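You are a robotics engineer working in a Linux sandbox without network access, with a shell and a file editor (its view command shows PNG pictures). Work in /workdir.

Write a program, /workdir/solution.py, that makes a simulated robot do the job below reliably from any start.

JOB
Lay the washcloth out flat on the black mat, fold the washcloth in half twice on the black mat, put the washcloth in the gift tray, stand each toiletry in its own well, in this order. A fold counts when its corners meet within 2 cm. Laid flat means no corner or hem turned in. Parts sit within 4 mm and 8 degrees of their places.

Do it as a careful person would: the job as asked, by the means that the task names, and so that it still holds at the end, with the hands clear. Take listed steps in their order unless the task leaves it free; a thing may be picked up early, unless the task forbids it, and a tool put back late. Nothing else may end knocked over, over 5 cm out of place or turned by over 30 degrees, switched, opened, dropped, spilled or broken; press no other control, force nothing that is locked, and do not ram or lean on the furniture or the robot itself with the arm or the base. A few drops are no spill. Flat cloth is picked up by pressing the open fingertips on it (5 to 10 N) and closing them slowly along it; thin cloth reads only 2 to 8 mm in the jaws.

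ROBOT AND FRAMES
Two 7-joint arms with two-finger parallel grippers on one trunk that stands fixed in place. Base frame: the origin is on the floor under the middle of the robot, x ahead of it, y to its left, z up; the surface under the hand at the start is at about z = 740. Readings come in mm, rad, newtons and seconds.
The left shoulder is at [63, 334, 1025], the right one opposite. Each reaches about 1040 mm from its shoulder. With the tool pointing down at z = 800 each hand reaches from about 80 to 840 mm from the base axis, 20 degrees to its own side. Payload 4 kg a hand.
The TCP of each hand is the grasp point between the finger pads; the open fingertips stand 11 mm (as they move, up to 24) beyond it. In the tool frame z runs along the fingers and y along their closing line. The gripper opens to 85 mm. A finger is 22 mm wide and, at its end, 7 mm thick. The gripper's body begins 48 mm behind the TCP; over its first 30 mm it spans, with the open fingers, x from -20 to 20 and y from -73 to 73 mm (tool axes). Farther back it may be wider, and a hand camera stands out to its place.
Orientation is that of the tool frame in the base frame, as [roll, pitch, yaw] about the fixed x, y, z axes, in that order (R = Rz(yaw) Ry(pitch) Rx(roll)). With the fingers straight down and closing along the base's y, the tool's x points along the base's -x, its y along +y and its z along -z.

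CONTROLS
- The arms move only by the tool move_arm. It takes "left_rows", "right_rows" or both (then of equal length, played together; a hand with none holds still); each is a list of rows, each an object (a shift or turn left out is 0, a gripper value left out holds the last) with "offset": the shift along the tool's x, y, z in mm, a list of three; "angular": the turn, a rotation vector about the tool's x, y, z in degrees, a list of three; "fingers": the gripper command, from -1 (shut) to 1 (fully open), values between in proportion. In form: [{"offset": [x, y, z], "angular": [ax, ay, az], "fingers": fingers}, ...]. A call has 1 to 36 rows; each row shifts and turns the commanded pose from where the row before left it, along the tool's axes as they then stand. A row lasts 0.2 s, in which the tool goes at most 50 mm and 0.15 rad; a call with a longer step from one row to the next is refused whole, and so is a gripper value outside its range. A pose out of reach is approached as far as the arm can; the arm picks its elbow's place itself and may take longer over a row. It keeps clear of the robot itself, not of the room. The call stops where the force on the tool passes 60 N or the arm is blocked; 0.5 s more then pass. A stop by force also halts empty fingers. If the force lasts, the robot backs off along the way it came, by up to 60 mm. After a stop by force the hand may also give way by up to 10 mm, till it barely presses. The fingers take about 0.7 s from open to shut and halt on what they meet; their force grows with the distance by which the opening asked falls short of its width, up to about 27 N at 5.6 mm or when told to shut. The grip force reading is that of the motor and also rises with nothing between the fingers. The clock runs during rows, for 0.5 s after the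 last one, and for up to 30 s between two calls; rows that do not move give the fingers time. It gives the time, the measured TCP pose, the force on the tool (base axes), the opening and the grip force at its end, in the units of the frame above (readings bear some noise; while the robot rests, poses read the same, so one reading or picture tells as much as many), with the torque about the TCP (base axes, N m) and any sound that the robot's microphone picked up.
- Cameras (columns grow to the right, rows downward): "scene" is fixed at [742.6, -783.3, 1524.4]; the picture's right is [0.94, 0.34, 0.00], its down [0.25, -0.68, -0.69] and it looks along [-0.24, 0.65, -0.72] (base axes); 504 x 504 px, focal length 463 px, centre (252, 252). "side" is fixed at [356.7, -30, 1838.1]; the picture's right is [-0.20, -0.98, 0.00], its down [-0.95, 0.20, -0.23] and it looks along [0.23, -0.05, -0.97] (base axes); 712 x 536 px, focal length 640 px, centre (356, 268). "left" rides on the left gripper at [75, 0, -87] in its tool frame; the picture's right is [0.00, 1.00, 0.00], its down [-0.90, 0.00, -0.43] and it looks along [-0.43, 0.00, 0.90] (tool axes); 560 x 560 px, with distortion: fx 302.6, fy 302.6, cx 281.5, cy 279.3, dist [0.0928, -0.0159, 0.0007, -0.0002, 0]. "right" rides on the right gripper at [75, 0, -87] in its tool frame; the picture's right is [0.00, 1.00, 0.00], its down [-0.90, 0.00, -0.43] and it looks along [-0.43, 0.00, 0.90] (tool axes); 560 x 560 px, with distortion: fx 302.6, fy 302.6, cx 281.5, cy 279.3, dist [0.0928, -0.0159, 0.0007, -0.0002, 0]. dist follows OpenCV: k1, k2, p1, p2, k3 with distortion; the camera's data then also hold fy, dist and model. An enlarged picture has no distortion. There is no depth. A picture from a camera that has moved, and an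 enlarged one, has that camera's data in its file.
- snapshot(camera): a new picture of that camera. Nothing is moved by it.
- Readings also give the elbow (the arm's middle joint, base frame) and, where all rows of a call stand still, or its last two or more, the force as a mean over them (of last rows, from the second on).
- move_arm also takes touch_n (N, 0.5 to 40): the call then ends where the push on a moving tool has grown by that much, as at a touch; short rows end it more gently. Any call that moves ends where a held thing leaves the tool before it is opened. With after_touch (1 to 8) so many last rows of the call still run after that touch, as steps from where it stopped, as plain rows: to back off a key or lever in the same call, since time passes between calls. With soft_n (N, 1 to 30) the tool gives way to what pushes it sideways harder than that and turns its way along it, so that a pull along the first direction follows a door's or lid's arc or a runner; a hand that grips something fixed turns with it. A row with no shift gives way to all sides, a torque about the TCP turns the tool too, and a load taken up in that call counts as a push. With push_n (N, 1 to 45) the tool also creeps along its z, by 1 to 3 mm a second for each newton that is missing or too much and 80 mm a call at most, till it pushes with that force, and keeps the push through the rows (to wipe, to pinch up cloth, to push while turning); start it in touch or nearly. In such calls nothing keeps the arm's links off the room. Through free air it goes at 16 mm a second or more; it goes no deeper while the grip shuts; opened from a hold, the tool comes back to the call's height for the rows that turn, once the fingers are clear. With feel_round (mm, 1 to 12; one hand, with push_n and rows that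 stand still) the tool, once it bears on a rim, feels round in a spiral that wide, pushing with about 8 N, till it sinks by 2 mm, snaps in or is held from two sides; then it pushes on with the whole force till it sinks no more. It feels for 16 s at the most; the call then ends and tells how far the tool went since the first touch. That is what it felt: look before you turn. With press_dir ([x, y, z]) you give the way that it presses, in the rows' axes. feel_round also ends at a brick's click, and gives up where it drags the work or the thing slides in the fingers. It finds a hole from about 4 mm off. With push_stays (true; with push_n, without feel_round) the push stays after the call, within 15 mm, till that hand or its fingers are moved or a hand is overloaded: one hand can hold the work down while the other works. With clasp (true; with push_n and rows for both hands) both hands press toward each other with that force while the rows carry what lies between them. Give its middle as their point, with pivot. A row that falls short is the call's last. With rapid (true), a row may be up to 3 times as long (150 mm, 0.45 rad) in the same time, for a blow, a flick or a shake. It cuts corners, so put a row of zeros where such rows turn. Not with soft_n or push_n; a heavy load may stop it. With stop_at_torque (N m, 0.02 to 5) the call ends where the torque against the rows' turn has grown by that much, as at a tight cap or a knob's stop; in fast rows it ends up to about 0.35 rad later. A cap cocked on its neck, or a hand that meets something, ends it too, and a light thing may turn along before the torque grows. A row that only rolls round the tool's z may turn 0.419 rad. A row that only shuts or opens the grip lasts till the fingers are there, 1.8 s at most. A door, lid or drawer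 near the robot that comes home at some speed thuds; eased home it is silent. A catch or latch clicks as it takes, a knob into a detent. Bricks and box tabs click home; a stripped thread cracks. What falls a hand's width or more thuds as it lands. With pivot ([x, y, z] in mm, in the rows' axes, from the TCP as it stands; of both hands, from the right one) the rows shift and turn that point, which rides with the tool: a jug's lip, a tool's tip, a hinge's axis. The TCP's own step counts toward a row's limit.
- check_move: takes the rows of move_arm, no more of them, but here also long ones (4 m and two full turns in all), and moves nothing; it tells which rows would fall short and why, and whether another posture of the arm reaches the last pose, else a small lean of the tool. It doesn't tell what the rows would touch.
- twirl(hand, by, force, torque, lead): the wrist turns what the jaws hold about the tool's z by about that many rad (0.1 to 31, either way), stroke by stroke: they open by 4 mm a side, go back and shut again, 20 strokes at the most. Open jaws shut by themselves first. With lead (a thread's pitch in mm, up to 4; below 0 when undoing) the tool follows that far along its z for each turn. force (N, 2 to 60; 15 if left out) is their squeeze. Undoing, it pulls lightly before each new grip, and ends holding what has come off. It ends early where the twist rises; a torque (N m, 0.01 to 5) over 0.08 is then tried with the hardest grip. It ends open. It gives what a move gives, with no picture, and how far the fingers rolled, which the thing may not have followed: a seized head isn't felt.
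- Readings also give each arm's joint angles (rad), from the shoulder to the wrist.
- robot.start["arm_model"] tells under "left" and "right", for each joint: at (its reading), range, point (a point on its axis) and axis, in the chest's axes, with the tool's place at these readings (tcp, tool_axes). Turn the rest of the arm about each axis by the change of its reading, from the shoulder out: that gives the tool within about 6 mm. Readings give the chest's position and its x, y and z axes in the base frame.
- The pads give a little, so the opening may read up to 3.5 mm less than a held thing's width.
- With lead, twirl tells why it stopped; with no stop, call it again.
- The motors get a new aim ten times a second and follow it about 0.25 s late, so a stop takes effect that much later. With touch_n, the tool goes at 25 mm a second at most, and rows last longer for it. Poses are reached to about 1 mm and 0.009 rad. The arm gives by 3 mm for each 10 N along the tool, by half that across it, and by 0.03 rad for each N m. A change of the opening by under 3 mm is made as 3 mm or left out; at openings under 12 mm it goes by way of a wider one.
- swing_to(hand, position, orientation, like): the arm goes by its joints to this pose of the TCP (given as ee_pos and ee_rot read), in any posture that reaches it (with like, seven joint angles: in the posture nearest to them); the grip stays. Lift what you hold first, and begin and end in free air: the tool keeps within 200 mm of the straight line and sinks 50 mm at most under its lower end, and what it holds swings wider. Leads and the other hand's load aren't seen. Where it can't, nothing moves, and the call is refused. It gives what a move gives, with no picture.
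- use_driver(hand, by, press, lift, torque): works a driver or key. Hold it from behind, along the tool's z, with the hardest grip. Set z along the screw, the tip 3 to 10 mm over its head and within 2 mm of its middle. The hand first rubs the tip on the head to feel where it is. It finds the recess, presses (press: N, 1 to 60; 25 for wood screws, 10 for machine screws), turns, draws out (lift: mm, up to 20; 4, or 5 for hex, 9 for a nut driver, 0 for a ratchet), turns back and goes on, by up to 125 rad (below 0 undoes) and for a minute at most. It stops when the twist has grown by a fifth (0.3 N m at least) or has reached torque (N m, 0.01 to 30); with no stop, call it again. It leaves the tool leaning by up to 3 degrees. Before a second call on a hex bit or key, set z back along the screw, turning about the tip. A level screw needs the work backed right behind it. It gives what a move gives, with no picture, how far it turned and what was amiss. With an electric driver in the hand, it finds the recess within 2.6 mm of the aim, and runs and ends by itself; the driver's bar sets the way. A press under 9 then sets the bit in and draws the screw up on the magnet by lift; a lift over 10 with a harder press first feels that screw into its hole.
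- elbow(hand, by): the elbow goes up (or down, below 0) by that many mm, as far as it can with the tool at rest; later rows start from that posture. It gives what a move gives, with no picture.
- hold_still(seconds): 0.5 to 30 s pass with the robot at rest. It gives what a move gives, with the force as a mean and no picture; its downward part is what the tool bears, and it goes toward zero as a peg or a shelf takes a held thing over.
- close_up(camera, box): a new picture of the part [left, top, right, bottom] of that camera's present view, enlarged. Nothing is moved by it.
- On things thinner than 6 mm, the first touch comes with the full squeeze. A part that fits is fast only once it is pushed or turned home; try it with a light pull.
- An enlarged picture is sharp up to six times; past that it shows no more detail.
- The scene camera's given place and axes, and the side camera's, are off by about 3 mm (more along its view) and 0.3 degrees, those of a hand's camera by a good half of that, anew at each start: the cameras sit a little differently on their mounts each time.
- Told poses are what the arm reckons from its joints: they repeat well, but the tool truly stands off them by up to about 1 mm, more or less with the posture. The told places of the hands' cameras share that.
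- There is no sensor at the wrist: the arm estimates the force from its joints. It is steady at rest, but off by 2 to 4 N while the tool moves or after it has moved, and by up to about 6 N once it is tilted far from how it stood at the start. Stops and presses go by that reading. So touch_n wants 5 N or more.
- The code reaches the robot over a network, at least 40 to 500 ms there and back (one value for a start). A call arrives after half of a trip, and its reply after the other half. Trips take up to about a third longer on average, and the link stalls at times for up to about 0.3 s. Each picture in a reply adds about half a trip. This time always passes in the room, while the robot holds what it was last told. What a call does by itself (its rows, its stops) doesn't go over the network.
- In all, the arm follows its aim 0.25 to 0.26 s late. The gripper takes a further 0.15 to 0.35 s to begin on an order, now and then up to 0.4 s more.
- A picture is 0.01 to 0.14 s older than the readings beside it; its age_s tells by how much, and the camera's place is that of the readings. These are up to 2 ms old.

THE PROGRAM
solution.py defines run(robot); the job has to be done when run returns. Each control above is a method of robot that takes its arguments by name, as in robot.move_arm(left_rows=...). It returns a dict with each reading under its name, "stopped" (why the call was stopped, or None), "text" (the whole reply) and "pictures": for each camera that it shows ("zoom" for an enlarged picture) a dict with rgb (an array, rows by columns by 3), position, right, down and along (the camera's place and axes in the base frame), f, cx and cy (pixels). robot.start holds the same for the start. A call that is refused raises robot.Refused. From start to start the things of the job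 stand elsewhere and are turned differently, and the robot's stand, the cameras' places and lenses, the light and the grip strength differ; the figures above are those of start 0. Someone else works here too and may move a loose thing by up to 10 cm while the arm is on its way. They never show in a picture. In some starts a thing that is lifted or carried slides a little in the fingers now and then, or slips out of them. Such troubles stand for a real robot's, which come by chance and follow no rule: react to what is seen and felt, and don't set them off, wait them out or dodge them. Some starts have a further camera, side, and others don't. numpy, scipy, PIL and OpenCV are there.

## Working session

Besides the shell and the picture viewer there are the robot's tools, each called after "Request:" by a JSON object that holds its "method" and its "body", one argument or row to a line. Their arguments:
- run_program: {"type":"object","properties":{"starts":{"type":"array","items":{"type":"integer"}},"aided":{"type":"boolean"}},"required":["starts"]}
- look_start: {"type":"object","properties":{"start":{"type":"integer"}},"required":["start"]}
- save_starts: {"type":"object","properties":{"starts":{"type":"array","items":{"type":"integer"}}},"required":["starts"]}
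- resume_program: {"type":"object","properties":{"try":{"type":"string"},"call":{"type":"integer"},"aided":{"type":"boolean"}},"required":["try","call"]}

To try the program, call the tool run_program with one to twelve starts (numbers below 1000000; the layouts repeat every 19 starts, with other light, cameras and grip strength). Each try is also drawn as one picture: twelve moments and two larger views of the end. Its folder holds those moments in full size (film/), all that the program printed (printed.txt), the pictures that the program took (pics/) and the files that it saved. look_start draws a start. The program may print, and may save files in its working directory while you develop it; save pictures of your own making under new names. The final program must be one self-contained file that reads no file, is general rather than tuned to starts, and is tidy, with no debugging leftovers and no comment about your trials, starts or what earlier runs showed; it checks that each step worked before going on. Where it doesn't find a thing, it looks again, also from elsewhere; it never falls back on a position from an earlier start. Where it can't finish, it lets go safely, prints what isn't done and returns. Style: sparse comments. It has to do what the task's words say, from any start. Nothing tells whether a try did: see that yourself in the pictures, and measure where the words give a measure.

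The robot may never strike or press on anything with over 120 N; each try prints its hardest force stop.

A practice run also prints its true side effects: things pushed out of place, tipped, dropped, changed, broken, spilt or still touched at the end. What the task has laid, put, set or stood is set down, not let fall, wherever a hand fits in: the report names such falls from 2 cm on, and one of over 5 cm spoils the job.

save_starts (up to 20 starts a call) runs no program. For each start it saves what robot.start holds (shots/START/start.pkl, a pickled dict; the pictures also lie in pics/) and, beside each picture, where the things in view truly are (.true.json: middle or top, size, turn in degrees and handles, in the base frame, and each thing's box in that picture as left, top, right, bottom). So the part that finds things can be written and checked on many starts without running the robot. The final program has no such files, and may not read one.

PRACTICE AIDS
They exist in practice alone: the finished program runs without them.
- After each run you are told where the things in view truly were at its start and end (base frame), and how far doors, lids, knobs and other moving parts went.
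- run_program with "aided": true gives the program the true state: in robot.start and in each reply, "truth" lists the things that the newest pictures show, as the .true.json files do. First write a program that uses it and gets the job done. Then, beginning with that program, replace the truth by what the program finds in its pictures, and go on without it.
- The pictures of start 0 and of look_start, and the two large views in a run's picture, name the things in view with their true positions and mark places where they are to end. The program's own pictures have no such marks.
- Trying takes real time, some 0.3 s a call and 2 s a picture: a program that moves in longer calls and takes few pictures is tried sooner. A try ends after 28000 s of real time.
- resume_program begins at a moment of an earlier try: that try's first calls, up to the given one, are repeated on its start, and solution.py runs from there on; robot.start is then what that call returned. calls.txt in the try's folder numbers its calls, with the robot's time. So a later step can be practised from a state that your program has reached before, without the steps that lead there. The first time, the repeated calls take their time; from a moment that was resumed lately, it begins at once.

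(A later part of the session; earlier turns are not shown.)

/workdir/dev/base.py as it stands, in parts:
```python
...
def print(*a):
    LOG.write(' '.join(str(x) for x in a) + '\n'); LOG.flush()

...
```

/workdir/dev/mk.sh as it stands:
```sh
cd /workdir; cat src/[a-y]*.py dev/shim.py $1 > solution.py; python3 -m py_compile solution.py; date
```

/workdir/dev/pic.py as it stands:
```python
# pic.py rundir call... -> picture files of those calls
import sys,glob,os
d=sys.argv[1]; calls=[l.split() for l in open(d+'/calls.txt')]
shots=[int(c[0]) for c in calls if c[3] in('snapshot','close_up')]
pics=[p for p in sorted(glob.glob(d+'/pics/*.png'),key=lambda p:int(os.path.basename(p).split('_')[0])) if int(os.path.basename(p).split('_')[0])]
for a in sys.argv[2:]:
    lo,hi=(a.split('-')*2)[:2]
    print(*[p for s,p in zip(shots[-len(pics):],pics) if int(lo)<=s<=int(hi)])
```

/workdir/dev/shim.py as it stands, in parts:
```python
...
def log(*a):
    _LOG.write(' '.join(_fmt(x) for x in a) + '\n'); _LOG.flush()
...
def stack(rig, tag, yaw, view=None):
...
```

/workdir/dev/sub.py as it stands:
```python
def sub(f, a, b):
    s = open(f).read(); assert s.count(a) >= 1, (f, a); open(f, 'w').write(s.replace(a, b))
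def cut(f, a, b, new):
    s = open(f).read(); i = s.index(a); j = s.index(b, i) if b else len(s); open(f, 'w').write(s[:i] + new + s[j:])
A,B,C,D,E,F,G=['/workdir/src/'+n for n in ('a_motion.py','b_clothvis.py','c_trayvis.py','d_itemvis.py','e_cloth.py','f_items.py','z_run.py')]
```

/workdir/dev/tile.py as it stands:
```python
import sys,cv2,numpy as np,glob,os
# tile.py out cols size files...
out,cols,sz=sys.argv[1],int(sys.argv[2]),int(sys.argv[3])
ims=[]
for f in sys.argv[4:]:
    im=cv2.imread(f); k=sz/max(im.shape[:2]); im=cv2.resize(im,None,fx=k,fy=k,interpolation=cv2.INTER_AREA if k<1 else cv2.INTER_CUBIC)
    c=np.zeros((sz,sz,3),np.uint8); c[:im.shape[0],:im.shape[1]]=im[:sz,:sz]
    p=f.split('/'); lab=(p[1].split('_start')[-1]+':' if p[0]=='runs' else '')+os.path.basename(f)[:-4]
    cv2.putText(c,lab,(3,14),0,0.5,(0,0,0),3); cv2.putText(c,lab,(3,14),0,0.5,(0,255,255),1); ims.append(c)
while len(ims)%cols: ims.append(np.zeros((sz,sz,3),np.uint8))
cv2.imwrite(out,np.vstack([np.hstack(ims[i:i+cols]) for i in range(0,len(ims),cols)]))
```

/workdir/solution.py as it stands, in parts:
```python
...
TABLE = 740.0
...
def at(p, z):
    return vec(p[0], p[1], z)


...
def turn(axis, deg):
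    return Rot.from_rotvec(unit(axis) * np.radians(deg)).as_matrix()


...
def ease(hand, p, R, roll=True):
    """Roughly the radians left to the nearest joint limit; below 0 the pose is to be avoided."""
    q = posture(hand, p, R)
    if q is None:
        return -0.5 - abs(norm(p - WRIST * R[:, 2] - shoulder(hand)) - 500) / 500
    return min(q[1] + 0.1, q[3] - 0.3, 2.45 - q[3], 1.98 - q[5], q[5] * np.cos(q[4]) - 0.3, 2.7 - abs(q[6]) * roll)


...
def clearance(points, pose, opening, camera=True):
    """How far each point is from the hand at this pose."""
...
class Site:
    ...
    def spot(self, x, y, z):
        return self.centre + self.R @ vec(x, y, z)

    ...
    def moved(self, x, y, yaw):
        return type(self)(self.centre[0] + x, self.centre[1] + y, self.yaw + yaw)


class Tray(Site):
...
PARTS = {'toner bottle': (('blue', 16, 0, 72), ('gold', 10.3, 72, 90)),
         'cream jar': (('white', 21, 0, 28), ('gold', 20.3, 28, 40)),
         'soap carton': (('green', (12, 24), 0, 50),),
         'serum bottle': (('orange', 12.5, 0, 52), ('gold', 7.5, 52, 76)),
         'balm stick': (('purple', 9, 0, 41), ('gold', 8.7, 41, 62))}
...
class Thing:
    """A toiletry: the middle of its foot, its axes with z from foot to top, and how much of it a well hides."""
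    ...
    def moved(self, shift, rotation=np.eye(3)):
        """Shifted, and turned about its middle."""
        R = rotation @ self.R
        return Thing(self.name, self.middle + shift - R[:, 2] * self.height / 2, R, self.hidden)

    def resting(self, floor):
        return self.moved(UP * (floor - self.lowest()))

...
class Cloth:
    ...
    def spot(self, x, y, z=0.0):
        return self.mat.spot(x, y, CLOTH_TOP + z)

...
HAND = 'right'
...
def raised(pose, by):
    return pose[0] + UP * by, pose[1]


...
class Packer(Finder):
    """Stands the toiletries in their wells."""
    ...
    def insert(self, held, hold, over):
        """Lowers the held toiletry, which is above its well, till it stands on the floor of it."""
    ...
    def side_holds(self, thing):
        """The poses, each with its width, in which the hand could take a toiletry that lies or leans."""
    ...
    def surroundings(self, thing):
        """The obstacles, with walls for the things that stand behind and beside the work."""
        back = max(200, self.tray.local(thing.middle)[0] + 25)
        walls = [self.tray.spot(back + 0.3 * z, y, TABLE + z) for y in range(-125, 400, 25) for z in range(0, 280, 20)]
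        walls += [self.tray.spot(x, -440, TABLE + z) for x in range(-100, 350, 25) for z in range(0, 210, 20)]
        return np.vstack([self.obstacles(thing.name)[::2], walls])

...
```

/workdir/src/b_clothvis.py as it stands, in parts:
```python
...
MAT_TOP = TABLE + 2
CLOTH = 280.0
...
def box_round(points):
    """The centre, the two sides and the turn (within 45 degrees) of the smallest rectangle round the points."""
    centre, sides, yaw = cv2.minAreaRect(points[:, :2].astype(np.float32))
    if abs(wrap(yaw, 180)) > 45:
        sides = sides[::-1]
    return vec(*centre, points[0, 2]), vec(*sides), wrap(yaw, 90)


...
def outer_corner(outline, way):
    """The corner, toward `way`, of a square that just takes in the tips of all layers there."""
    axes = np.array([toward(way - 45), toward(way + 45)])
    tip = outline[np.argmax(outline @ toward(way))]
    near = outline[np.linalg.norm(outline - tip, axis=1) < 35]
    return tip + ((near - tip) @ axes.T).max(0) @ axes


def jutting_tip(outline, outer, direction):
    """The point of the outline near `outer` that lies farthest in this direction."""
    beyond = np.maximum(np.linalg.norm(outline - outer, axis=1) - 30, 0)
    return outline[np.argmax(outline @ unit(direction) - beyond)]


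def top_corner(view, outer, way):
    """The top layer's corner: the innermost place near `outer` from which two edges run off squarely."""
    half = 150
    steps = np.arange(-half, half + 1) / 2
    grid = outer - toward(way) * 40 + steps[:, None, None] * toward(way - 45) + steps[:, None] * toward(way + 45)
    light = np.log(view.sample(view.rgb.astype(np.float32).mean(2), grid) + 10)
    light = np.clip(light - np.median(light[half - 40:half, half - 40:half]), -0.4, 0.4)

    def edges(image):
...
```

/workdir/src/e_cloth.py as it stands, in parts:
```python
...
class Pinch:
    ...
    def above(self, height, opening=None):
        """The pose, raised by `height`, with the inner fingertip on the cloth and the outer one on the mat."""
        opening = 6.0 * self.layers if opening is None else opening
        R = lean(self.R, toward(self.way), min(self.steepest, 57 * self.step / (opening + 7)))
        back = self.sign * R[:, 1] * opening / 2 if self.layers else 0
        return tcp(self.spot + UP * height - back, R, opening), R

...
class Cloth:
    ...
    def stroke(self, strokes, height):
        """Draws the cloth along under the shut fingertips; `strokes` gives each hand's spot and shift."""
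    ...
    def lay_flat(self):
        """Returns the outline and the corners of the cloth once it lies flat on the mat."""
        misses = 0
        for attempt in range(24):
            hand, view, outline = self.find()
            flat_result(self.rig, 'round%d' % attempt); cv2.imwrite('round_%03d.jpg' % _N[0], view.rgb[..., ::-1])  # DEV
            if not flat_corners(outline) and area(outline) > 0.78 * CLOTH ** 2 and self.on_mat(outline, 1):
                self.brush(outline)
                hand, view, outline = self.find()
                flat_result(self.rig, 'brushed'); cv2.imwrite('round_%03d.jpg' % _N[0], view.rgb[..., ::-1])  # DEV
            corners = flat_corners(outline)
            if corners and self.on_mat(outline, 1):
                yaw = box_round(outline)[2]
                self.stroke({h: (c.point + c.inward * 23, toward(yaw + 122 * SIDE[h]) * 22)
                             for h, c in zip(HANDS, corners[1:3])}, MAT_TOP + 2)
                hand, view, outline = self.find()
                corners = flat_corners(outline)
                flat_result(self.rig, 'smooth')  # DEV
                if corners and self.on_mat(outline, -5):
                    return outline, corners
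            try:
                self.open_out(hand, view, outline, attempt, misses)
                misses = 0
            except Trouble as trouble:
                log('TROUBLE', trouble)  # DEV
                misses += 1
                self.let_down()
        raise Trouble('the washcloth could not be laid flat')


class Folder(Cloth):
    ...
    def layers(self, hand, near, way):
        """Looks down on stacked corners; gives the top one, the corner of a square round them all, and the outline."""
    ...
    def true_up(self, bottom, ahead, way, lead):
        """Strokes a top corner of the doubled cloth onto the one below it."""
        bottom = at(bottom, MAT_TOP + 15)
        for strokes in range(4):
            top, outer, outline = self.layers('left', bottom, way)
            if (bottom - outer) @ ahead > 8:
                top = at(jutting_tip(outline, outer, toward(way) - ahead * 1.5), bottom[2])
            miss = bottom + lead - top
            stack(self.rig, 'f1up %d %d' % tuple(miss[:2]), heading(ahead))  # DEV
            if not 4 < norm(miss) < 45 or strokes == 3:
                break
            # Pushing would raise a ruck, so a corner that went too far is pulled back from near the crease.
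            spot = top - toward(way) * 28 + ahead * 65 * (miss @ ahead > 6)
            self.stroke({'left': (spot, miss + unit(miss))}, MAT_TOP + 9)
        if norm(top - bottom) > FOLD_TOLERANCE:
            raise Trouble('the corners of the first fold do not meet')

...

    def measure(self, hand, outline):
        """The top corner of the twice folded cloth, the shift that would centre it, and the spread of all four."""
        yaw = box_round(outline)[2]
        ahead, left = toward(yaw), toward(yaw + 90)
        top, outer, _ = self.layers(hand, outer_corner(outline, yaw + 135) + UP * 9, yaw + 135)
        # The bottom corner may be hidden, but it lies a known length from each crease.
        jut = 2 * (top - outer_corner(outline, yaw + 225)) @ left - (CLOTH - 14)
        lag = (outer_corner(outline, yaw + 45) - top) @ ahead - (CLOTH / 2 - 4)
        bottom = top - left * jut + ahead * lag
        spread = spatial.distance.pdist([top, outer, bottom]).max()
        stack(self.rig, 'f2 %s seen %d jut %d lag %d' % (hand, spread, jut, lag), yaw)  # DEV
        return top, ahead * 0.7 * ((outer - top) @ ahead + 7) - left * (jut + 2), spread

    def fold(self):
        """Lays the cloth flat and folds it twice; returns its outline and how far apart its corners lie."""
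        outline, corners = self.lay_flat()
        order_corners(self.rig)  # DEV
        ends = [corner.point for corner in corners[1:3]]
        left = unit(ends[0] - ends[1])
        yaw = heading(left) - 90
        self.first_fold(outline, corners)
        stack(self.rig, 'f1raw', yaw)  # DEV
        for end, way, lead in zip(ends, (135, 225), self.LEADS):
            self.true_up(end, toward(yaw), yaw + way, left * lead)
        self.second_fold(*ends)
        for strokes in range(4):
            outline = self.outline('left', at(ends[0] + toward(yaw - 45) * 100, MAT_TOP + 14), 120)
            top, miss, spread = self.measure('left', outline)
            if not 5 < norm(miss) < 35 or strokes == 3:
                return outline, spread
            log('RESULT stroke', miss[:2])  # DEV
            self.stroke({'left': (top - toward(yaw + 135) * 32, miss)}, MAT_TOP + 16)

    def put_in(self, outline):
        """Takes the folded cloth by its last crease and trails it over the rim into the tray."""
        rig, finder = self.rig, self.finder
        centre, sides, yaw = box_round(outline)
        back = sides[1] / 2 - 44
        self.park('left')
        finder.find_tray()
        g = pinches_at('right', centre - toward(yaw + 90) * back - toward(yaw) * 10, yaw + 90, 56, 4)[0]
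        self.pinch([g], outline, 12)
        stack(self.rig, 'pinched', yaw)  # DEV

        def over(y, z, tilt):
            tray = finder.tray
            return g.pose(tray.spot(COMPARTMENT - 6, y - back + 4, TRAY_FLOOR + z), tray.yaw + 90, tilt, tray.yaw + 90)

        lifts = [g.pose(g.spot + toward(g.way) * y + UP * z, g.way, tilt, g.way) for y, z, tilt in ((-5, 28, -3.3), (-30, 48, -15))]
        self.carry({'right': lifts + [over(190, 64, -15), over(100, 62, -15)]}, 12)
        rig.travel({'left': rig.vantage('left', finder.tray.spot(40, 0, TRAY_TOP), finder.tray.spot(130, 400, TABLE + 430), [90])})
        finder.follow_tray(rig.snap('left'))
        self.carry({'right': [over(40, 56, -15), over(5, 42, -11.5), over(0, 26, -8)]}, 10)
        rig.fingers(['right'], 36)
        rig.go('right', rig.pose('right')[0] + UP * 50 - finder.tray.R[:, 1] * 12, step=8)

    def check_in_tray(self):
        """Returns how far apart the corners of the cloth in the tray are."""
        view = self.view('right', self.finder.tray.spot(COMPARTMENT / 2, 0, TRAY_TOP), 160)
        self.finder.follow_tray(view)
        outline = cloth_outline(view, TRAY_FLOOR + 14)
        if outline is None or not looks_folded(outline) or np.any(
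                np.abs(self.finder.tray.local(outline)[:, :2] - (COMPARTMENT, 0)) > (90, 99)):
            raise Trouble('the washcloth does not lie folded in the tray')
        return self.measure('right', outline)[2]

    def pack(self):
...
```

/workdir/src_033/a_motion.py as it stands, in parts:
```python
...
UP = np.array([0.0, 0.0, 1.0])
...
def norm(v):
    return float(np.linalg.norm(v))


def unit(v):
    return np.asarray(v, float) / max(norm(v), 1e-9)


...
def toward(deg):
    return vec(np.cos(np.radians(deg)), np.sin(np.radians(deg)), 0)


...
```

```bash
cd /workdir/dev && python3 - <<'EOF'
from sub import *
cut(E,'    def measure(self','    def fold(self','''    def stacked(self, hand, outline):
        """The top corner of the twice folded cloth, then the tips of the layers that show below it."""
        way = box_round(outline)[2] + 135
        top, outer, edge = self.layers(hand, outer_corner(outline, way) + UP * 9, way)
        return np.array([top] + [jutting_tip(edge, outer, toward(way + a)) for a in (-28, 0, 28)])

''')
cut(E,'''            top, miss, spread = self.measure('left', outline)''','    def put_in','''            tips = self.stacked('left', outline)
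            juts = (tips - ends[0]) @ left
            miss = toward(yaw) * 0.8 * (4 - (tips[0] - ends[0]) @ toward(yaw)) + left * 0.65 * (5 - juts[0] - juts.max())
            stack(self.rig, 'f2 left seen %d jut %d lag %d' % (extent(*tips, ends[0]), juts[0], juts.max()), yaw)  # DEV
            if not 4.5 < norm(miss) < 35 or strokes == 3:
                return outline, extent(*tips, ends[0])
            log('RESULT stroke', miss[:2])  # DEV
            self.stroke({'left': (tips[0] - toward(yaw + 135) * 32, miss)}, MAT_TOP + 16)

''')
sub(E,'''        return self.measure('right', outline)[2]
''','''        yaw = box_round(outline)[2]
        ahead, left, tips = toward(yaw), toward(yaw + 90), self.stacked('right', outline)
        # The bottom corner may be hidden, but it lies a known length from each crease.
        jut = 2 * (tips[0] - outer_corner(outline, yaw + 225)) @ left - (CLOTH - 14)
        lag = (outer_corner(outline, yaw + 45) - tips[0]) @ ahead - (CLOTH / 2 - 5)
        stack(self.rig, 'f2 right seen %d jut %d lag %d' % (extent(*tips, tips[0] - left * jut + ahead * lag), jut, lag), yaw)  # DEV
        return extent(*tips, tips[0] - left * jut + ahead * lag)
''')
sub(B,'def top_corner(','''def extent(*points):
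    """The greatest distance between any two of the points, seen from above."""
    return spatial.distance.pdist(np.array(points)[:, :2]).max()


def top_corner(''')
sub(E,"self.stroke({'left': (spot, miss + unit(miss))}, MAT_TOP + 9)","self.stroke({'left': (spot, miss + unit(miss))}, MAT_TOP + 9 - 0.7 * strokes)")
EOF
sh mk.sh dev/e28.py; nproc; sed -i 's/^if r\[0\].*//' t_plan2.py; time python3 t_plan2.py 2>&1 | cut -c1-260
```

```text
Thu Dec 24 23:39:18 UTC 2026
2
Counter({2: 89, 1: 29, 'L': 1, 3: 1})
L (376, -190, 'balm stick', 11, -164, 320) [([11, -164], -40, np.float64(0.0), 18, [157.0, 43.6]), ([-20, -175], -60, np.float64(0.0), 18, [173.0, 44.6]), ([-20, -175], -60, np.float64(0.0), 18, [173.0, 44.6]), ([-20, -175], -60, np.float64(0.0), 18, [173.0, 4
3 (376, -190, 'serum bottle', 188, -135, 190) [([188, -135], -170, np.float64(0.0), 76, [60.0, 36.2]), ([120, -175], -30, np.float64(-0.0), 25, [101.0, 44.5]), ([120, -175], -90, np.float64(0.0), 25, [145.0, 73.3])]
real	2m41.202s
user	4m53.285s
sys	0m0.094s
```

```bash
cd /workdir/dev && cat > t_plan3.py <<'EOF'
import sys,time,os; os.chdir('/tmp'); sys.path.insert(0,'/workdir')
from solution import *
class R: pass
for tx,ty,n,x,y,yaw in ((376,-190,'balm stick',-20,-175,-60),):
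    p=Packer(R()); p.tray=Tray(tx,ty,0); p.placed=set(PARTS)-{n}
    t=Thing(n,p.tray.spot(x,y,TABLE),turn(UP,yaw)@turn((0,1,0),90)).resting(TABLE); t=t.moved(at(p.tray.spot(x,y,0)-t.middle,0))
    p.things={n:t}; ob=p.surroundings(t)
    for pose,w in p.side_holds(t):
        if w<40 and pose[1][:,2]@t.R[:,2]<-0.5:
            print(np.round(pose[0]),np.round(pose[1][:,2],2),'camup %.2f'%pose[1][2,0],'ease %.2f %.2f'%(ease(HAND,*pose),ease(HAND,*raised(pose,70))),'tab %.0f'%(pose[0][2] + min(np.array([(100, 0, -72), (-45, 0, -78)]) @ pose[1][2]) - TABLE - 8),'clear %.0f'%clearance(ob,pose,w+12).min())
EOF
python3 t_plan3.py; grep -n "RESULT inspect\|RESULT plan" ../runs/034_start67/log.txt | tail -4; cd ..; python3 dev/tile.py dev/v.png 6 250 $(python3 dev/pic.py runs/034_start67 640-669) $(python3 dev/pic.py runs/034_start74 660-687)  $(python3 dev/pic.py runs/034_start66 665-689)
```

```text
[ 362. -376.  765.] [-0.4  0.7 -0.6] camup -0.82 ease 0.62 0.51 tab -23 clear 0
[ 362. -375.  767.] [-0.4  0.7 -0.6] camup -0.77 ease 0.71 0.59 tab -12 clear 8
[ 361. -374.  767.] [-0.3  0.6 -0.7] camup -0.71 ease 0.68 0.67 tab -0 clear 24
[ 361. -374.  768.] [-0.3  0.6 -0.8] camup -0.64 ease 0.61 0.62 tab 11 clear 45
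[ 360. -373.  769.] [-0.3  0.5 -0.8] camup -0.57 ease 0.55 0.56 tab 22 clear 48
[ 360. -372.  769.] [-0.2  0.4 -0.9] camup -0.50 ease 0.48 0.50 tab 33 clear 45
[ 362. -376.  765.] [-0.4  0.7 -0.6] camup 0.82 ease -0.23 -0.18 tab 25 clear 0
[ 362. -375.  767.] [-0.4  0.7 -0.6] camup 0.77 ease -0.22 -0.17 tab 34 clear 8
[ 361. -374.  767.] [-0.3  0.6 -0.7] camup 0.71 ease -0.21 -0.15 tab 43 clear 24
[ 361. -374.  768.] [-0.3  0.6 -0.8] camup 0.64 ease -0.19 -0.13 tab 51 clear 45
[ 360. -373.  769.] [-0.3  0.5 -0.8] camup 0.57 ease -0.17 -0.10 tab 59 clear 48
[ 360. -372.  769.] [-0.2  0.4 -0.9] camup 0.50 ease -0.15 -0.07 tab 66 clear 45
957:RESULT inspect tone [332.8, -366.2, 756.0] tilt 89 q 0.00 0.00 err [-0.2, -0.2, 0.0] tilt 90
958:RESULT plan 36 44.36
981:RESULT inspect tone [332.2, -366.0, 756.0] tilt 89 q 0.00 0.00 err [-0.8, -0.0, 0.0] tilt 90
982:RESULT plan 36 44.36
```

View /workdir/dev/v.png

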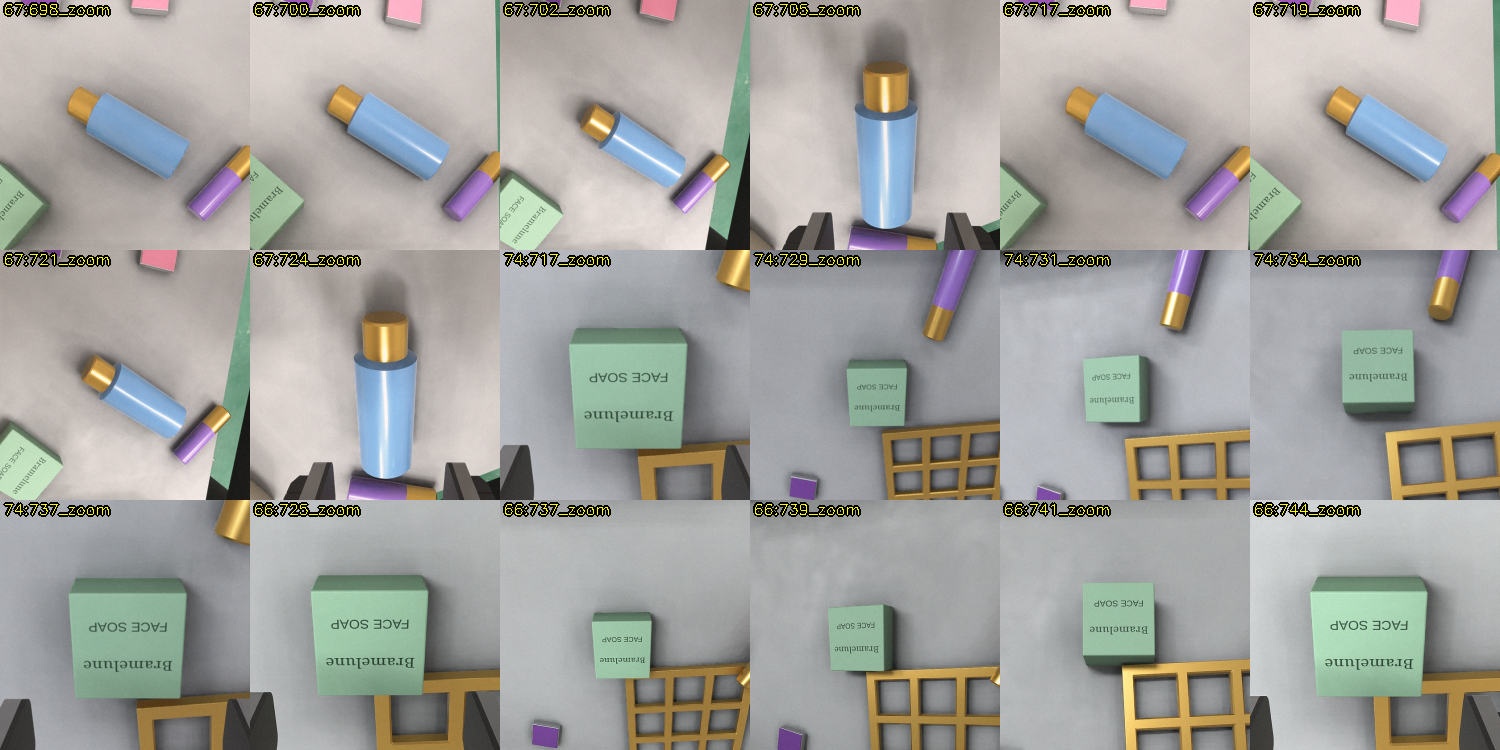

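```bash
cd /workdir; ls; wc -l src/*; cat src/f_items.py
```

```text
__pycache__
d.pkl
dev
log.txt
pics
runs
shots
solution.py
src
src_026
src_028
src_033
start0
   400 src/a_motion.py
   269 src/b_clothvis.py
   143 src/c_trayvis.py
   213 src/d_itemvis.py
   539 src/e_cloth.py
   451 src/f_items.py
    22 src/z_run.py
  2037 total


# ---------------------------------------------------------------- handling the toiletries

HAND = 'right'
LEVEL = np.eye(3)[:2]


class Grasp:
    """A hold from above on a standing toiletry, leaned no more than the arm needs."""

    def __init__(self, thing, yaw, higher):
        self.width = thing.size[1]
        self.opening = self.width + 16
        self.height = max(thing.height - 22, TRAY_TOP - WELL_FLOOR + 3 + tip_length(self.width)) + higher
        self.R = within_reach(HAND, thing.point(self.height - 10), down(yaw))[1]

    def pose(self, thing, above=0.0):
        pads = thing.point(self.height - 12)
        return pads - 12 * self.R[:, 2] + UP * above, self.R


def holding(pose, thing, goal):
    """The pose at which a hand that holds the thing from `pose` has brought it to `goal`."""
    rotation = goal.R @ thing.R.T
    return goal.foot + rotation @ (pose[0] - thing.foot), rotation @ pose[1]


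def raised(pose, by):
    return pose[0] + UP * by, pose[1]


def reachable(pose):
    return within_reach(HAND, pose[0] + tip_length(0) * pose[1][:, 2], pose[1])


class Finder:
    """Keeps track of the tray and the toiletries."""

    def __init__(self, rig):
        self.rig = rig
        self.tray = self.cast = None
        self.things, self.doubts = {}, {}
        self.placed, self.handled = set(), set()

    def look(self, target, eye):
        self.rig.rise([HAND], SAFE_Z)
        self.rig.travel({HAND: self.rig.vantage(HAND, target, eye, (-90, 90))}, OPEN)
        return self.rig.snap(HAND)

    def seated(self, name):
        return Thing(name, self.tray.spot(WELL_ROW, WELLS[name][0], WELL_FLOOR), self.tray.R @ turn(UP, 90),
                     TRAY_TOP - WELL_FLOOR)

    def over_tray(self, points, margin=0.0):
        return np.all(np.abs(self.tray.local(points)[..., :2]) < TRAY / 2 + margin, -1)

    def shown(self, view, tray, held=None):
        """Which of the tray's edge points are hidden by neither the hand, the cloth nor a toiletry."""
        points, cloth = tray.edges()[0], pink_mask(view)
        cover = np.zeros(view.rgb.shape[:2], np.uint8) if cloth is None else np.uint8(cloth)
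        for thing in [self.seated(name) for name in self.placed] + [held] * bool(held):
            cv2.fillConvexPoly(cover, cv2.convexHull(np.int32(view.project(thing.surface()))), 1)
        return (self.rig.unhidden(HAND, view, points)
                & (view.sample(cv2.dilate(cover, None, iterations=5), points[None])[0] == 0))

    def track_tray(self, view, held=None, reach=0):
        tray = search_tray(view, self.tray, reach) if reach else self.tray
        tray = fit_site(view, tray, self.shown(view, tray, held))
        self.tray = tray or self.tray
        return tray is not None

    def follow_tray(self, view, held=None):
        return self.track_tray(view, held) or self.track_tray(view, held, 130)

    def find_tray(self):
        near = self.tray
        for x, y in ((0, 0), (100, -120), (-100, -120), (0, 120), (0, -300)):
            self.tray = near.moved(x, y, 0)
            view = self.look(self.tray.spot(0, -30, TRAY_TOP), self.tray.spot(-20, -50, TRAY_TOP + 420))
            if self.track_tray(view, reach=200):
                self.cast = colour_cast(view, self.tray)
                P['cast'] = self.cast  # DEV
                return
        self.tray = near
        raise Trouble('the tray was not found')

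    def calibrate(self):
        """Learns the camera's errors by turning the hand over the wells."""
        def sight(view):
            return (self.tray, self.shown(view, self.tray)) if self.follow_tray(view) else (None, None)

        for higher in (0, 40):
            if self.rig.calibrate(HAND, [within_reach(HAND, self.tray.spot(WELL_ROW, 0, TRAY_TOP + z + higher), down(yaw))
                                         for yaw, z in ((-90, 126), (0, 101), (90, 86))], sight):
                break

    def in_well(self, name, sights):
        seated = self.seated(name)
        seen = fit_thing(seated, sights, LEVEL, step=2, finest=0.25)
        log('RESULT well', name[:4], (seen.foot - seated.foot)[:2], seen.score, seen.quality)  # DEV
        return seen.score > 0.3 and norm(seen.foot - seated.foot) < 3.5

    def check_wells(self):
        """Looks at the wells from two sides, and notes which toiletries stand in theirs."""
        self.find_tray()
        sights = []
        for x in (-100, 70):
            view = self.look(self.tray.spot(WELL_ROW, 0, TRAY_TOP), self.tray.spot(WELL_ROW + x, 0, TRAY_TOP + 300))
            self.track_tray(view)
            sights.append(Colours(view, self.cast))
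        self.placed = {name for name in WELLS if self.in_well(name, sights)}

    def identify(self, name, sights):
        floors = TABLE, TRAY_TOP - 6
        found = search_thing(name, sights, attitudes(name), floors) or search_thing(name, sights, LEANS, floors, np.eye(3))
        return max(found, key=lambda thing: thing.score + 0.04 * thing.upright, default=None)

    def survey(self):
        """Finds the toiletries that are not in their wells."""
        doubts, self.doubts, self.things, sights = self.doubts, {}, {}, []
        wanted = [name for name in WELLS if name not in self.placed]
        for target, eye in (((60, -160), (-30, -250)), ((90, -160), (150, -250)), ((60, -140), (60, -120)),
                            ((-120, -60), (-190, -160)), ((250, -100), (210, -200)), ((60, 40), (150, 0)),
                            ((60, 40), (-60, 0)), ((60, -350), (0, -350)), ((60, -350), (140, -350))):
            view = self.look(self.tray.spot(*target, TABLE), self.tray.spot(*eye, TABLE + 440))
            sights.append(Colours(view, self.cast))
            for earlier, name in itertools.product(sights[-3:-1], wanted):
                thing = name not in self.things and self.identify(name, [earlier, sights[-1]])
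                if thing and self.over_tray(thing.middle, 350) and norm(thing.middle - doubts.get(name, 0)) > 20:
                    self.things[name] = thing.resting(TABLE) if thing.lowest() < TABLE + 12 else thing
            if len(self.things) == len(wanted):
                break
        log('RESULT survey', len(sights), [(n[:4], t.quality) for n, t in self.things.items()])  # DEV

    def inspect(self, thing):
        """Looks closely, from three sides, at a toiletry that may lie or lean anyhow."""
        sights = []
        for angle in heading(thing.R[:, 0]) + vec(180, 90, 0):
            self.rig.rise([HAND], SAFE_Z)
            eye = at(thing.middle + toward(angle) * 110, TABLE + 290)
            self.rig.travel({HAND: self.rig.vantage(HAND, thing.middle, eye, (-90, 90))}, OPEN)
            sights.append(Colours(self.rig.zoom(HAND, square(thing.middle, 85)), self.cast))
        seen = self.identify(thing.name, sights)
        if seen is None:
            self.doubts[thing.name] = thing.middle
            raise Trouble(f'the {thing.name} is no longer where it was seen')
        free = fit_thing(fit_thing(seen, sights, np.eye(3), seen.R.T), sights, np.eye(3), seen.R.T, 2)
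        if abs(seen.lowest() - TABLE) < 5 and free.R[:, 2] @ seen.R[:, 2] > 0.98:
            free = seen.resting(TABLE)
        thing = self.things[thing.name] = free if free.round else read_label(free, sights)
        log_thing(self.rig, 'inspect', thing)  # DEV
        return thing

    def spot_thing(self, thing, reach):
        """Looks again at a toiletry; None if it is not within about `reach` of where it was."""
        sights = [Colours(self.rig.zoom(HAND, np.vstack([square(thing.middle, reach + 40), thing.surface()])), self.cast)]
        found = [fit_thing(thing, sights, LEVEL, [UP], 2)]
        if reach > 20:
            ways = [R for R in attitudes(thing.name) if R[2, 2] > 0.5]
            found += search_thing(thing.name, sights, ways, [thing.lowest()])
        best = max(found, key=lambda t: t.score * convincing(t) * (norm(t.foot - thing.foot) < reach + 15))
        log_thing(self.rig, 'spot', best)  # DEV
        return best if convincing(best) or reach < 20 and best.score > 0.33 else None


class Packer(Finder):
    """Stands the toiletries in their wells."""

    def obstacles(self, name):
        others = [self.seated(n) for n in self.placed] + [t for n, t in self.things.items() if n != name]
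        return np.vstack([self.tray.edges()[0]] + [thing.surface() for thing in others])

    def choose_grasp(self, thing):
        obstacles = self.obstacles(thing.name)
        far = self.tray.local(thing.foot)[0] > 170

        def merit(grasp):
            p, R = grasp.pose(thing)
            ahead = self.tray.R[:, 0] @ R
            return (min(clearance(obstacles, (p, R), grasp.opening).min(), 16) / 4 + 10 * min(0.06, ease(HAND, p, R))
                    - 8 * abs(R[2, 1]) - 2 * abs(R[2, 0]) - grasp.height / 12 - abs(wrap(heading(R[:, 0]) + 90)) / 400
                    - far * (2 * max(0, ahead[0]) + 0.5 * abs(ahead[1])))

        yaws = range(0, 360, 15) if thing.round else heading(thing.R[:, 0]) + vec(0, 180)
        return max((Grasp(thing, yaw, higher) for yaw in yaws for higher in (0, 17 * (not thing.round))), key=merit)

    def pick(self, name):
        """Closes in on a standing toiletry, looking again at each stage, and takes hold of it."""
        rig, thing = self.rig, self.things[name]
        for _ in range(4):
            grasp = self.choose_grasp(thing)
            rig.rise([HAND], SAFE_Z)
            rig.travel({HAND: within_reach(HAND, at(thing.foot, max(SAFE_Z - 24, thing.point(thing.height + 70)[2])),
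                                           grasp.R)}, grasp.opening)
            for above, reach in ((thing.height - grasp.height + 34, 100), (0, 10), (None, 10)):
                before, thing = thing, self.spot_thing(thing, reach)
                if thing is None and reach > 20:
                    raise Trouble(f'the {name} is no longer where it was seen')
                if thing is None or norm(thing.foot - before.foot) > (10 if reach > 20 else 3):
                    thing = self.things[name] = thing or before
                    break
                if above is None:
                    return self.close_on(before, grasp.height - 12, grasp.width)
                if not rig.go(HAND, *grasp.pose(thing, above), **({} if above else {'touch_n': 7})):
                    break
        raise Trouble(f'the hand did not get round the {name}')

    def grip(self, name, width):
        self.handled.add(name)
        self.rig.fingers([HAND], 0)
        if abs(self.rig.width(HAND) - width) > 3.5:
            raise Trouble(f'the {name} is not held squarely')

    def close_on(self, thing, height, width):
        """Grips a standing toiletry at this height, and returns it as the pads have squared it."""
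        self.grip(thing.name, width)
        p, R = self.rig.pose(HAND)
        axis = unit(np.cross(R[:, 1], np.cross(thing.R[:, 2], R[:, 1])))
        pads = thing.point(height)
        pads -= R[:, 1] * ((pads - p) @ R[:, 1])
        return Thing(thing.name, pads - axis * height, np.c_[np.cross(R[:, 1], axis), R[:, 1], axis])

    def bear(self, name, poses, **options):
        """Takes the held toiletry gently through these poses of the hand; False if the hand was stopped."""
        width = self.rig.width(HAND)
        for pose in poses:
            done = self.rig.play({HAND: self.rig.route(HAND, *pose, None, 18)}, **options)
            if self.rig.width(HAND) < width - 3 or 'left the tool' in str(self.rig.state['stopped']):
                raise Trouble(f'the {name} slipped out of the fingers')
            if not done and self.rig.state['stopped']:
                return False
        return True

    def way_round(self, thing, goal):
        """A waypoint for the foot of a carried toiletry: low, clear of the others, and not over the cloth."""
        obstacles = self.obstacles(thing.name)
        obstacles = obstacles[obstacles[:, 2] > TRAY_TOP + 4]
        room = thing.size[1] / 2 + 26
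        room = np.where(self.over_tray(obstacles), np.minimum(room, np.linalg.norm((obstacles - goal)[:, :2], axis=1) - 1), room)
        vias = [self.tray.spot(x, y, 0) for x in range(-148, 183, 30) for y in range(-280, -110, 25)]
        choices = []
        for via in [(thing.foot + goal) / 2] + vias:
            path = np.vstack([np.linspace(thing.foot, via, 25), np.linspace(via, goal, 25)])
            near = spatial.distance.cdist(obstacles[:, :2], path[:, :2]).min(1) < room
            z = obstacles[near, 2].max(initial=TRAY_TOP) + 16
            toll = 1 + self.over_tray(path, 15) * (1 + 3 * (self.tray.local(path)[:, 0] < WELL_ROW - 20))
            choices.append((np.linalg.norm(np.diff(path[:, :2], axis=0), axis=1) @ toll[1:] + 6 * z, at(via, z)))
        return min(choices, key=lambda choice: choice[0])[1]

    def insert(self, held, hold, over):
        """Lowers the held toiletry, which is above its well, till it stands on the floor of it."""
        rig = self.rig

        def now():
            return held.carried(hold, rig.pose(HAND))

        before = self.seated(held.name).foot
        if not self.follow_tray(rig.snap(HAND), now()) or norm(self.seated(held.name).foot - before) > 15:
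            return False
        self.bear(held.name, [over(TRAY_TOP + 14)])
        self.track_tray(rig.zoom(HAND, np.vstack([square(at(now().foot, TRAY_TOP), 65), now().surface()])), now())
        self.bear(held.name, [over(WELL_FLOOR - 8)], touch_n=7)
        log('RESULT depth', held.name[:4], now().foot - self.seated(held.name).foot)  # DEV
        if now().foot[2] > TRAY_TOP - 7:
            rig.call('move_arm', right_rows=[{}] * 4, push_n=8, feel_round=5, press_dir=(-rig.pose(HAND)[1][2]).tolist())
            log('RESULT felt', now().foot - self.seated(held.name).foot)  # DEV
        return now().foot[2] < TRAY_TOP - 6

    def place(self, held):
        """Carries the held toiletry to its well; if it will not go in, sets it down again where it stood."""
        rig, name = self.rig, held.name
        hold = rig.pose(HAND)

        def over(z):
            seated = self.seated(name)
            return raised(holding(hold, held, seated), z - seated.foot[2])

        via = self.way_round(held, self.seated(name).foot)
        end = over(via[2])
        way = [raised(hold, 12), reachable(raised(hold, via[2] - held.foot[2])),
               reachable((end[0] + at(via - self.seated(name).foot, 0), end[1])), end]
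        passed = list(itertools.takewhile(lambda pose: self.bear(name, [pose]), way))
        if len(passed) < len(way) or not self.insert(held, hold, over):
            self.bear(name, passed[::-1])
            self.bear(name, [raised(hold, -5)], touch_n=7)
            raise Trouble(f'the {name} did not go into its well')
        self.let_go()
        self.placed.add(name)
        del self.things[name]
        view = rig.snap(HAND)
        if not (self.follow_tray(view) and self.in_well(name, [Colours(view, self.cast)])):
            raise Trouble(f'the {name} does not stand in its well')

    def set_down(self):
        """Lowers whatever is still held till it bears on something, and lets go."""
        rig = self.rig
        if rig.width(HAND) > 14 and rig.state[HAND + '_gripper_force'] > 15 and rig.force(HAND)[2] < 5:
            rig.go(HAND, at(rig.pose(HAND)[0], TABLE + 15), touch_n=6)
        self.let_go()

    def let_go(self):
        self.rig.fingers([HAND], min(OPEN, self.rig.width(HAND) + 14))
        self.rig.rise([HAND], SAFE_Z + 20)

    def side_holds(self, thing):
        """The poses, each with its width, in which the hand could take a toiletry that lies or leans."""
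        if not thing.round:
            lines = [(thing.R[:, k], thing.size[k]) for k in range(3)]
        elif abs(thing.R[2, 2]) > 0.98:
            lines = [(unit(np.cross(thing.R[:, 2], toward(a))), thing.size[0]) for a in range(0, 180, 30)]
        else:
            lines = [(unit(np.cross(thing.R[:, 2], UP)), thing.size[0]), (thing.R[:, 2], thing.height)]
        by_wells = self.over_tray(thing.middle) and self.tray.local(thing.middle)[0] > WELL_ROW - 40
        floor = max(thing.lowest(), TRAY_TOP * by_wells)
        for (line, width), sign, tilt in itertools.product(lines, (1, -1), range(-55, 56, 5)):
            if abs(line[2]) < 0.5 and width < OPEN - 8:
                along = turn(line, tilt) @ unit(line * line[2] - UP)
                R = np.c_[np.cross(sign * line, along), sign * line, along]
                tip = thing.middle + along * 9
                tip += UP * max(0, floor + 2.5 + 11 * abs(R[2, 0]) + (width / 2 + 14) * abs(line[2]) - tip[2])
                if (tip - thing.middle) @ along > 0:
                    yield (tcp(tip, R, width), R), width

    def surroundings(self, thing):
        """The obstacles, with walls for the things that stand behind and beside the work."""
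        back = max(200, self.tray.local(thing.middle)[0] + 25)
        walls = [self.tray.spot(back + 0.3 * z, y, TABLE + z) for y in range(-125, 400, 25) for z in range(0, 280, 20)]
        walls += [self.tray.spot(x, -440, TABLE + z) for x in range(-100, 350, 25) for z in range(0, 210, 20)]
        return np.vstack([self.obstacles(thing.name)[::2], walls])

    def shifts(self, thing):
        """Ways to set a fallen toiletry on the table, standing or lying: each a merit, a hold, its width and a goal."""
        obstacles = self.surroundings(thing)

        def over_table(pose):
            return pose[0][2] + min(np.array([(100, 0, -72), (-45, 0, -78)]) @ pose[1][2]) - TABLE - 8

        def room(pose, width):
            free = min(15, 150 * ease(HAND, *pose), 150 * ease(HAND, *raised(pose, 70)), over_table(pose))
            return min(free, clearance(obstacles, pose, width + 12).min() - 1) if free > 0 else free - 1

        def room_to_stand(lying):
            way, width = -lying.R[:, 2], lying.size[1]
            stood = lying.moved(0, turn(np.cross(UP, way), 90)).resting(TABLE)
            tools = [lean(down(heading(way) + a), way, tilt) for a in (0, 180) for tilt in (35, 45, 55)]
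            poses = [(tcp(lying.middle + 9 * R[:, 2], R, width), R) for R in tools]
            return max(min(room(pose, width), over_table(holding(pose, lying, stood))) for pose in poses)

        spots = [self.tray.spot(x, y, TABLE) for x in range(-90, 191, 70) for y in (-175, -225)] + [at(thing.middle, TABLE)]
        spots = [spot for spot in spots if not self.over_tray(spot) and np.linalg.norm((obstacles - spot)[:, :2], axis=1).min() > 60]
        holds = sorted(((room(*hold), *hold) for hold in self.side_holds(thing)), key=lambda h: 6 * h[1][1][2, 2] - h[0])
        for k, (free, pose, width) in enumerate(holds):
            line = pose[1][:, 1]
            endwise = abs(line @ thing.R[:, 2]) > 0.5
            top = -pose[1][:, 2] if endwise else thing.R[:, 2]
            pitches = [0] * (k < 4) if endwise else [0] * bool(free > 0) + [90, -90] * bool(k < 4 or free > 0 > top[2] + 0.7)
            for pitch, yaw in itertools.product(pitches, range(0, 360, 30)):
                rotation = turn(UP, yaw) @ turn((0, 1, 0), pitch) @ np.array([np.cross(line, top), line, top])
                if (rotation @ pose[1])[2, 2] > -0.55:
                    continue
                for spot in spots:
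                    goal = thing.moved(spot - thing.middle, rotation).resting(TABLE)
                    after = room(holding(pose, thing, goal), width)
                    promise = 50 if goal.upright or after < 2 else room_to_stand(goal)
                    if min(after, promise) >= 2:
                        yield free + after + promise - norm(spot - thing.middle) / 25, pose, width, goal

    def plan_righting(self, thing):
        """The best shift that stands the toiletry up, or else lays it so that the next one can."""
        plans = sorted(self.shifts(thing), key=lambda plan: -plan[0])
        if not plans:
            raise Trouble(f'there is no room to stand the {thing.name} up')
        log('RESULT plan', len(plans), plans[0][0])  # DEV
        for _, pose, width, goal in plans[:40:3]:
            if goal.upright or any(further[-1].upright for further in self.shifts(goal)):
                return pose, width, goal
        return plans[0][1:]

    def shift(self, thing, pose, width, goal):
        """Takes a toiletry with the hand at this pose and sets it down as `goal`."""
        rig, name = self.rig, thing.name
        opening = min(OPEN, width + 12)
        rig.rise([HAND], SAFE_Z)
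        rig.travel({HAND: reachable(raised(pose, SAFE_Z - pose[0][2]))}, opening)
        rig.travel({HAND: raised(pose, 70)}, opening)
        seen = self.spot_thing(thing, 10)
        if seen is None or norm(seen.middle - thing.middle) > 8:
            raise Trouble(f'the {name} is no longer where it was seen')
        pose, thing = holding(pose, thing, seen), seen
        rig.go(HAND, *raised(pose, 45))
        rig.go(HAND, *pose, touch_n=7)
        if norm(rig.pose(HAND)[0] - pose[0]) > 7:
            return self.coax(thing)
        self.grip(name, width)
        hold = rig.pose(HAND)
        end = holding(hold, thing, goal)
        obstacles = self.obstacles(name)
        near = spatial.distance.cdist(obstacles[:, :2], np.linspace(hold[0], end[0], 30)[:, :2]).min(1) < 150
        z = obstacles[near, 2].max(initial=TABLE) + 65
        out = thing.R[:, 2] if thing.R[2, 2] > 0.7 else UP
        self.bear(name, [(hold[0] + out * 22, hold[1])] + [reachable((at(p, z), R)) for p, R in (hold, end)] + [raised(end, 20)])
        self.set_down()
        self.things[name] = goal

    def coax(self, thing):
        """With the shut fingertips on its top, draws a toiletry away from what leaves the fingers no room."""
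        rig, obstacles = self.rig, self.surroundings(thing)
        away = at(thing.middle - obstacles[np.argmin(np.linalg.norm(obstacles - thing.middle, axis=1))], 0)
        start = max(-6, 13 - norm(away))
        tip = at(thing.middle + unit(away) * start, thing.surface()[:, 2].max())
        top = max((within_reach(HAND, tip, down(heading(away) + a)) for a in (0, 180)),
                  key=lambda pose: min(100 * ease(HAND, *pose), clearance(obstacles, pose, 0).min()))
        rig.rise([HAND], SAFE_Z)
        rig.travel({HAND: reachable(raised(top, SAFE_Z - top[0][2]))}, 0)
        rig.go(HAND, *raised(top, 30))
        rig.go(HAND, *raised(top, -10), touch_n=5)
        rig.go(HAND, rig.pose(HAND)[0] + unit(away) * max(10, 20 - 2 * start), step=3, push_n=4)
        rig.rise([HAND], SAFE_Z)
        log('RESULT coaxed')  # DEV

    def stand_up(self, name):
        """Sees to it that the toiletry stands upright on the table."""
        thing = self.things[name]
        if np.allclose(thing.R[:, 2], UP) and thing.lowest() < TABLE + 1 and name not in self.handled:
            return
        for _ in range(6):
            thing = self.inspect(self.things[name])
            if thing.upright and thing.lowest() < TABLE + 5:
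                return
            self.shift(thing, *self.plan_righting(thing))
        raise Trouble(f'the {name} could not be stood up')

    def pack(self):
        """Places the toiletries one by one, and looks at everything anew after each mishap."""
        mishaps = dict.fromkeys(WELLS, 0)
        for _ in range(12):
            self.survey()
            for name in sorted(self.things, key=lambda n: (mishaps[n] - 2 * self.over_tray(self.things[n].middle), -WELLS[n][0])):
                try:
                    self.stand_up(name)
                    self.place(self.pick(name))
                except Trouble as trouble:
                    log('TROUBLE', trouble)  # DEV
                    mishaps[name] += 1
                    self.set_down()
                    break
            self.check_wells()
            if len(self.placed) == len(WELLS):
                return
        raise Trouble('not in their wells: ' + ', '.join(name for name in WELLS if name not in self.placed))
```

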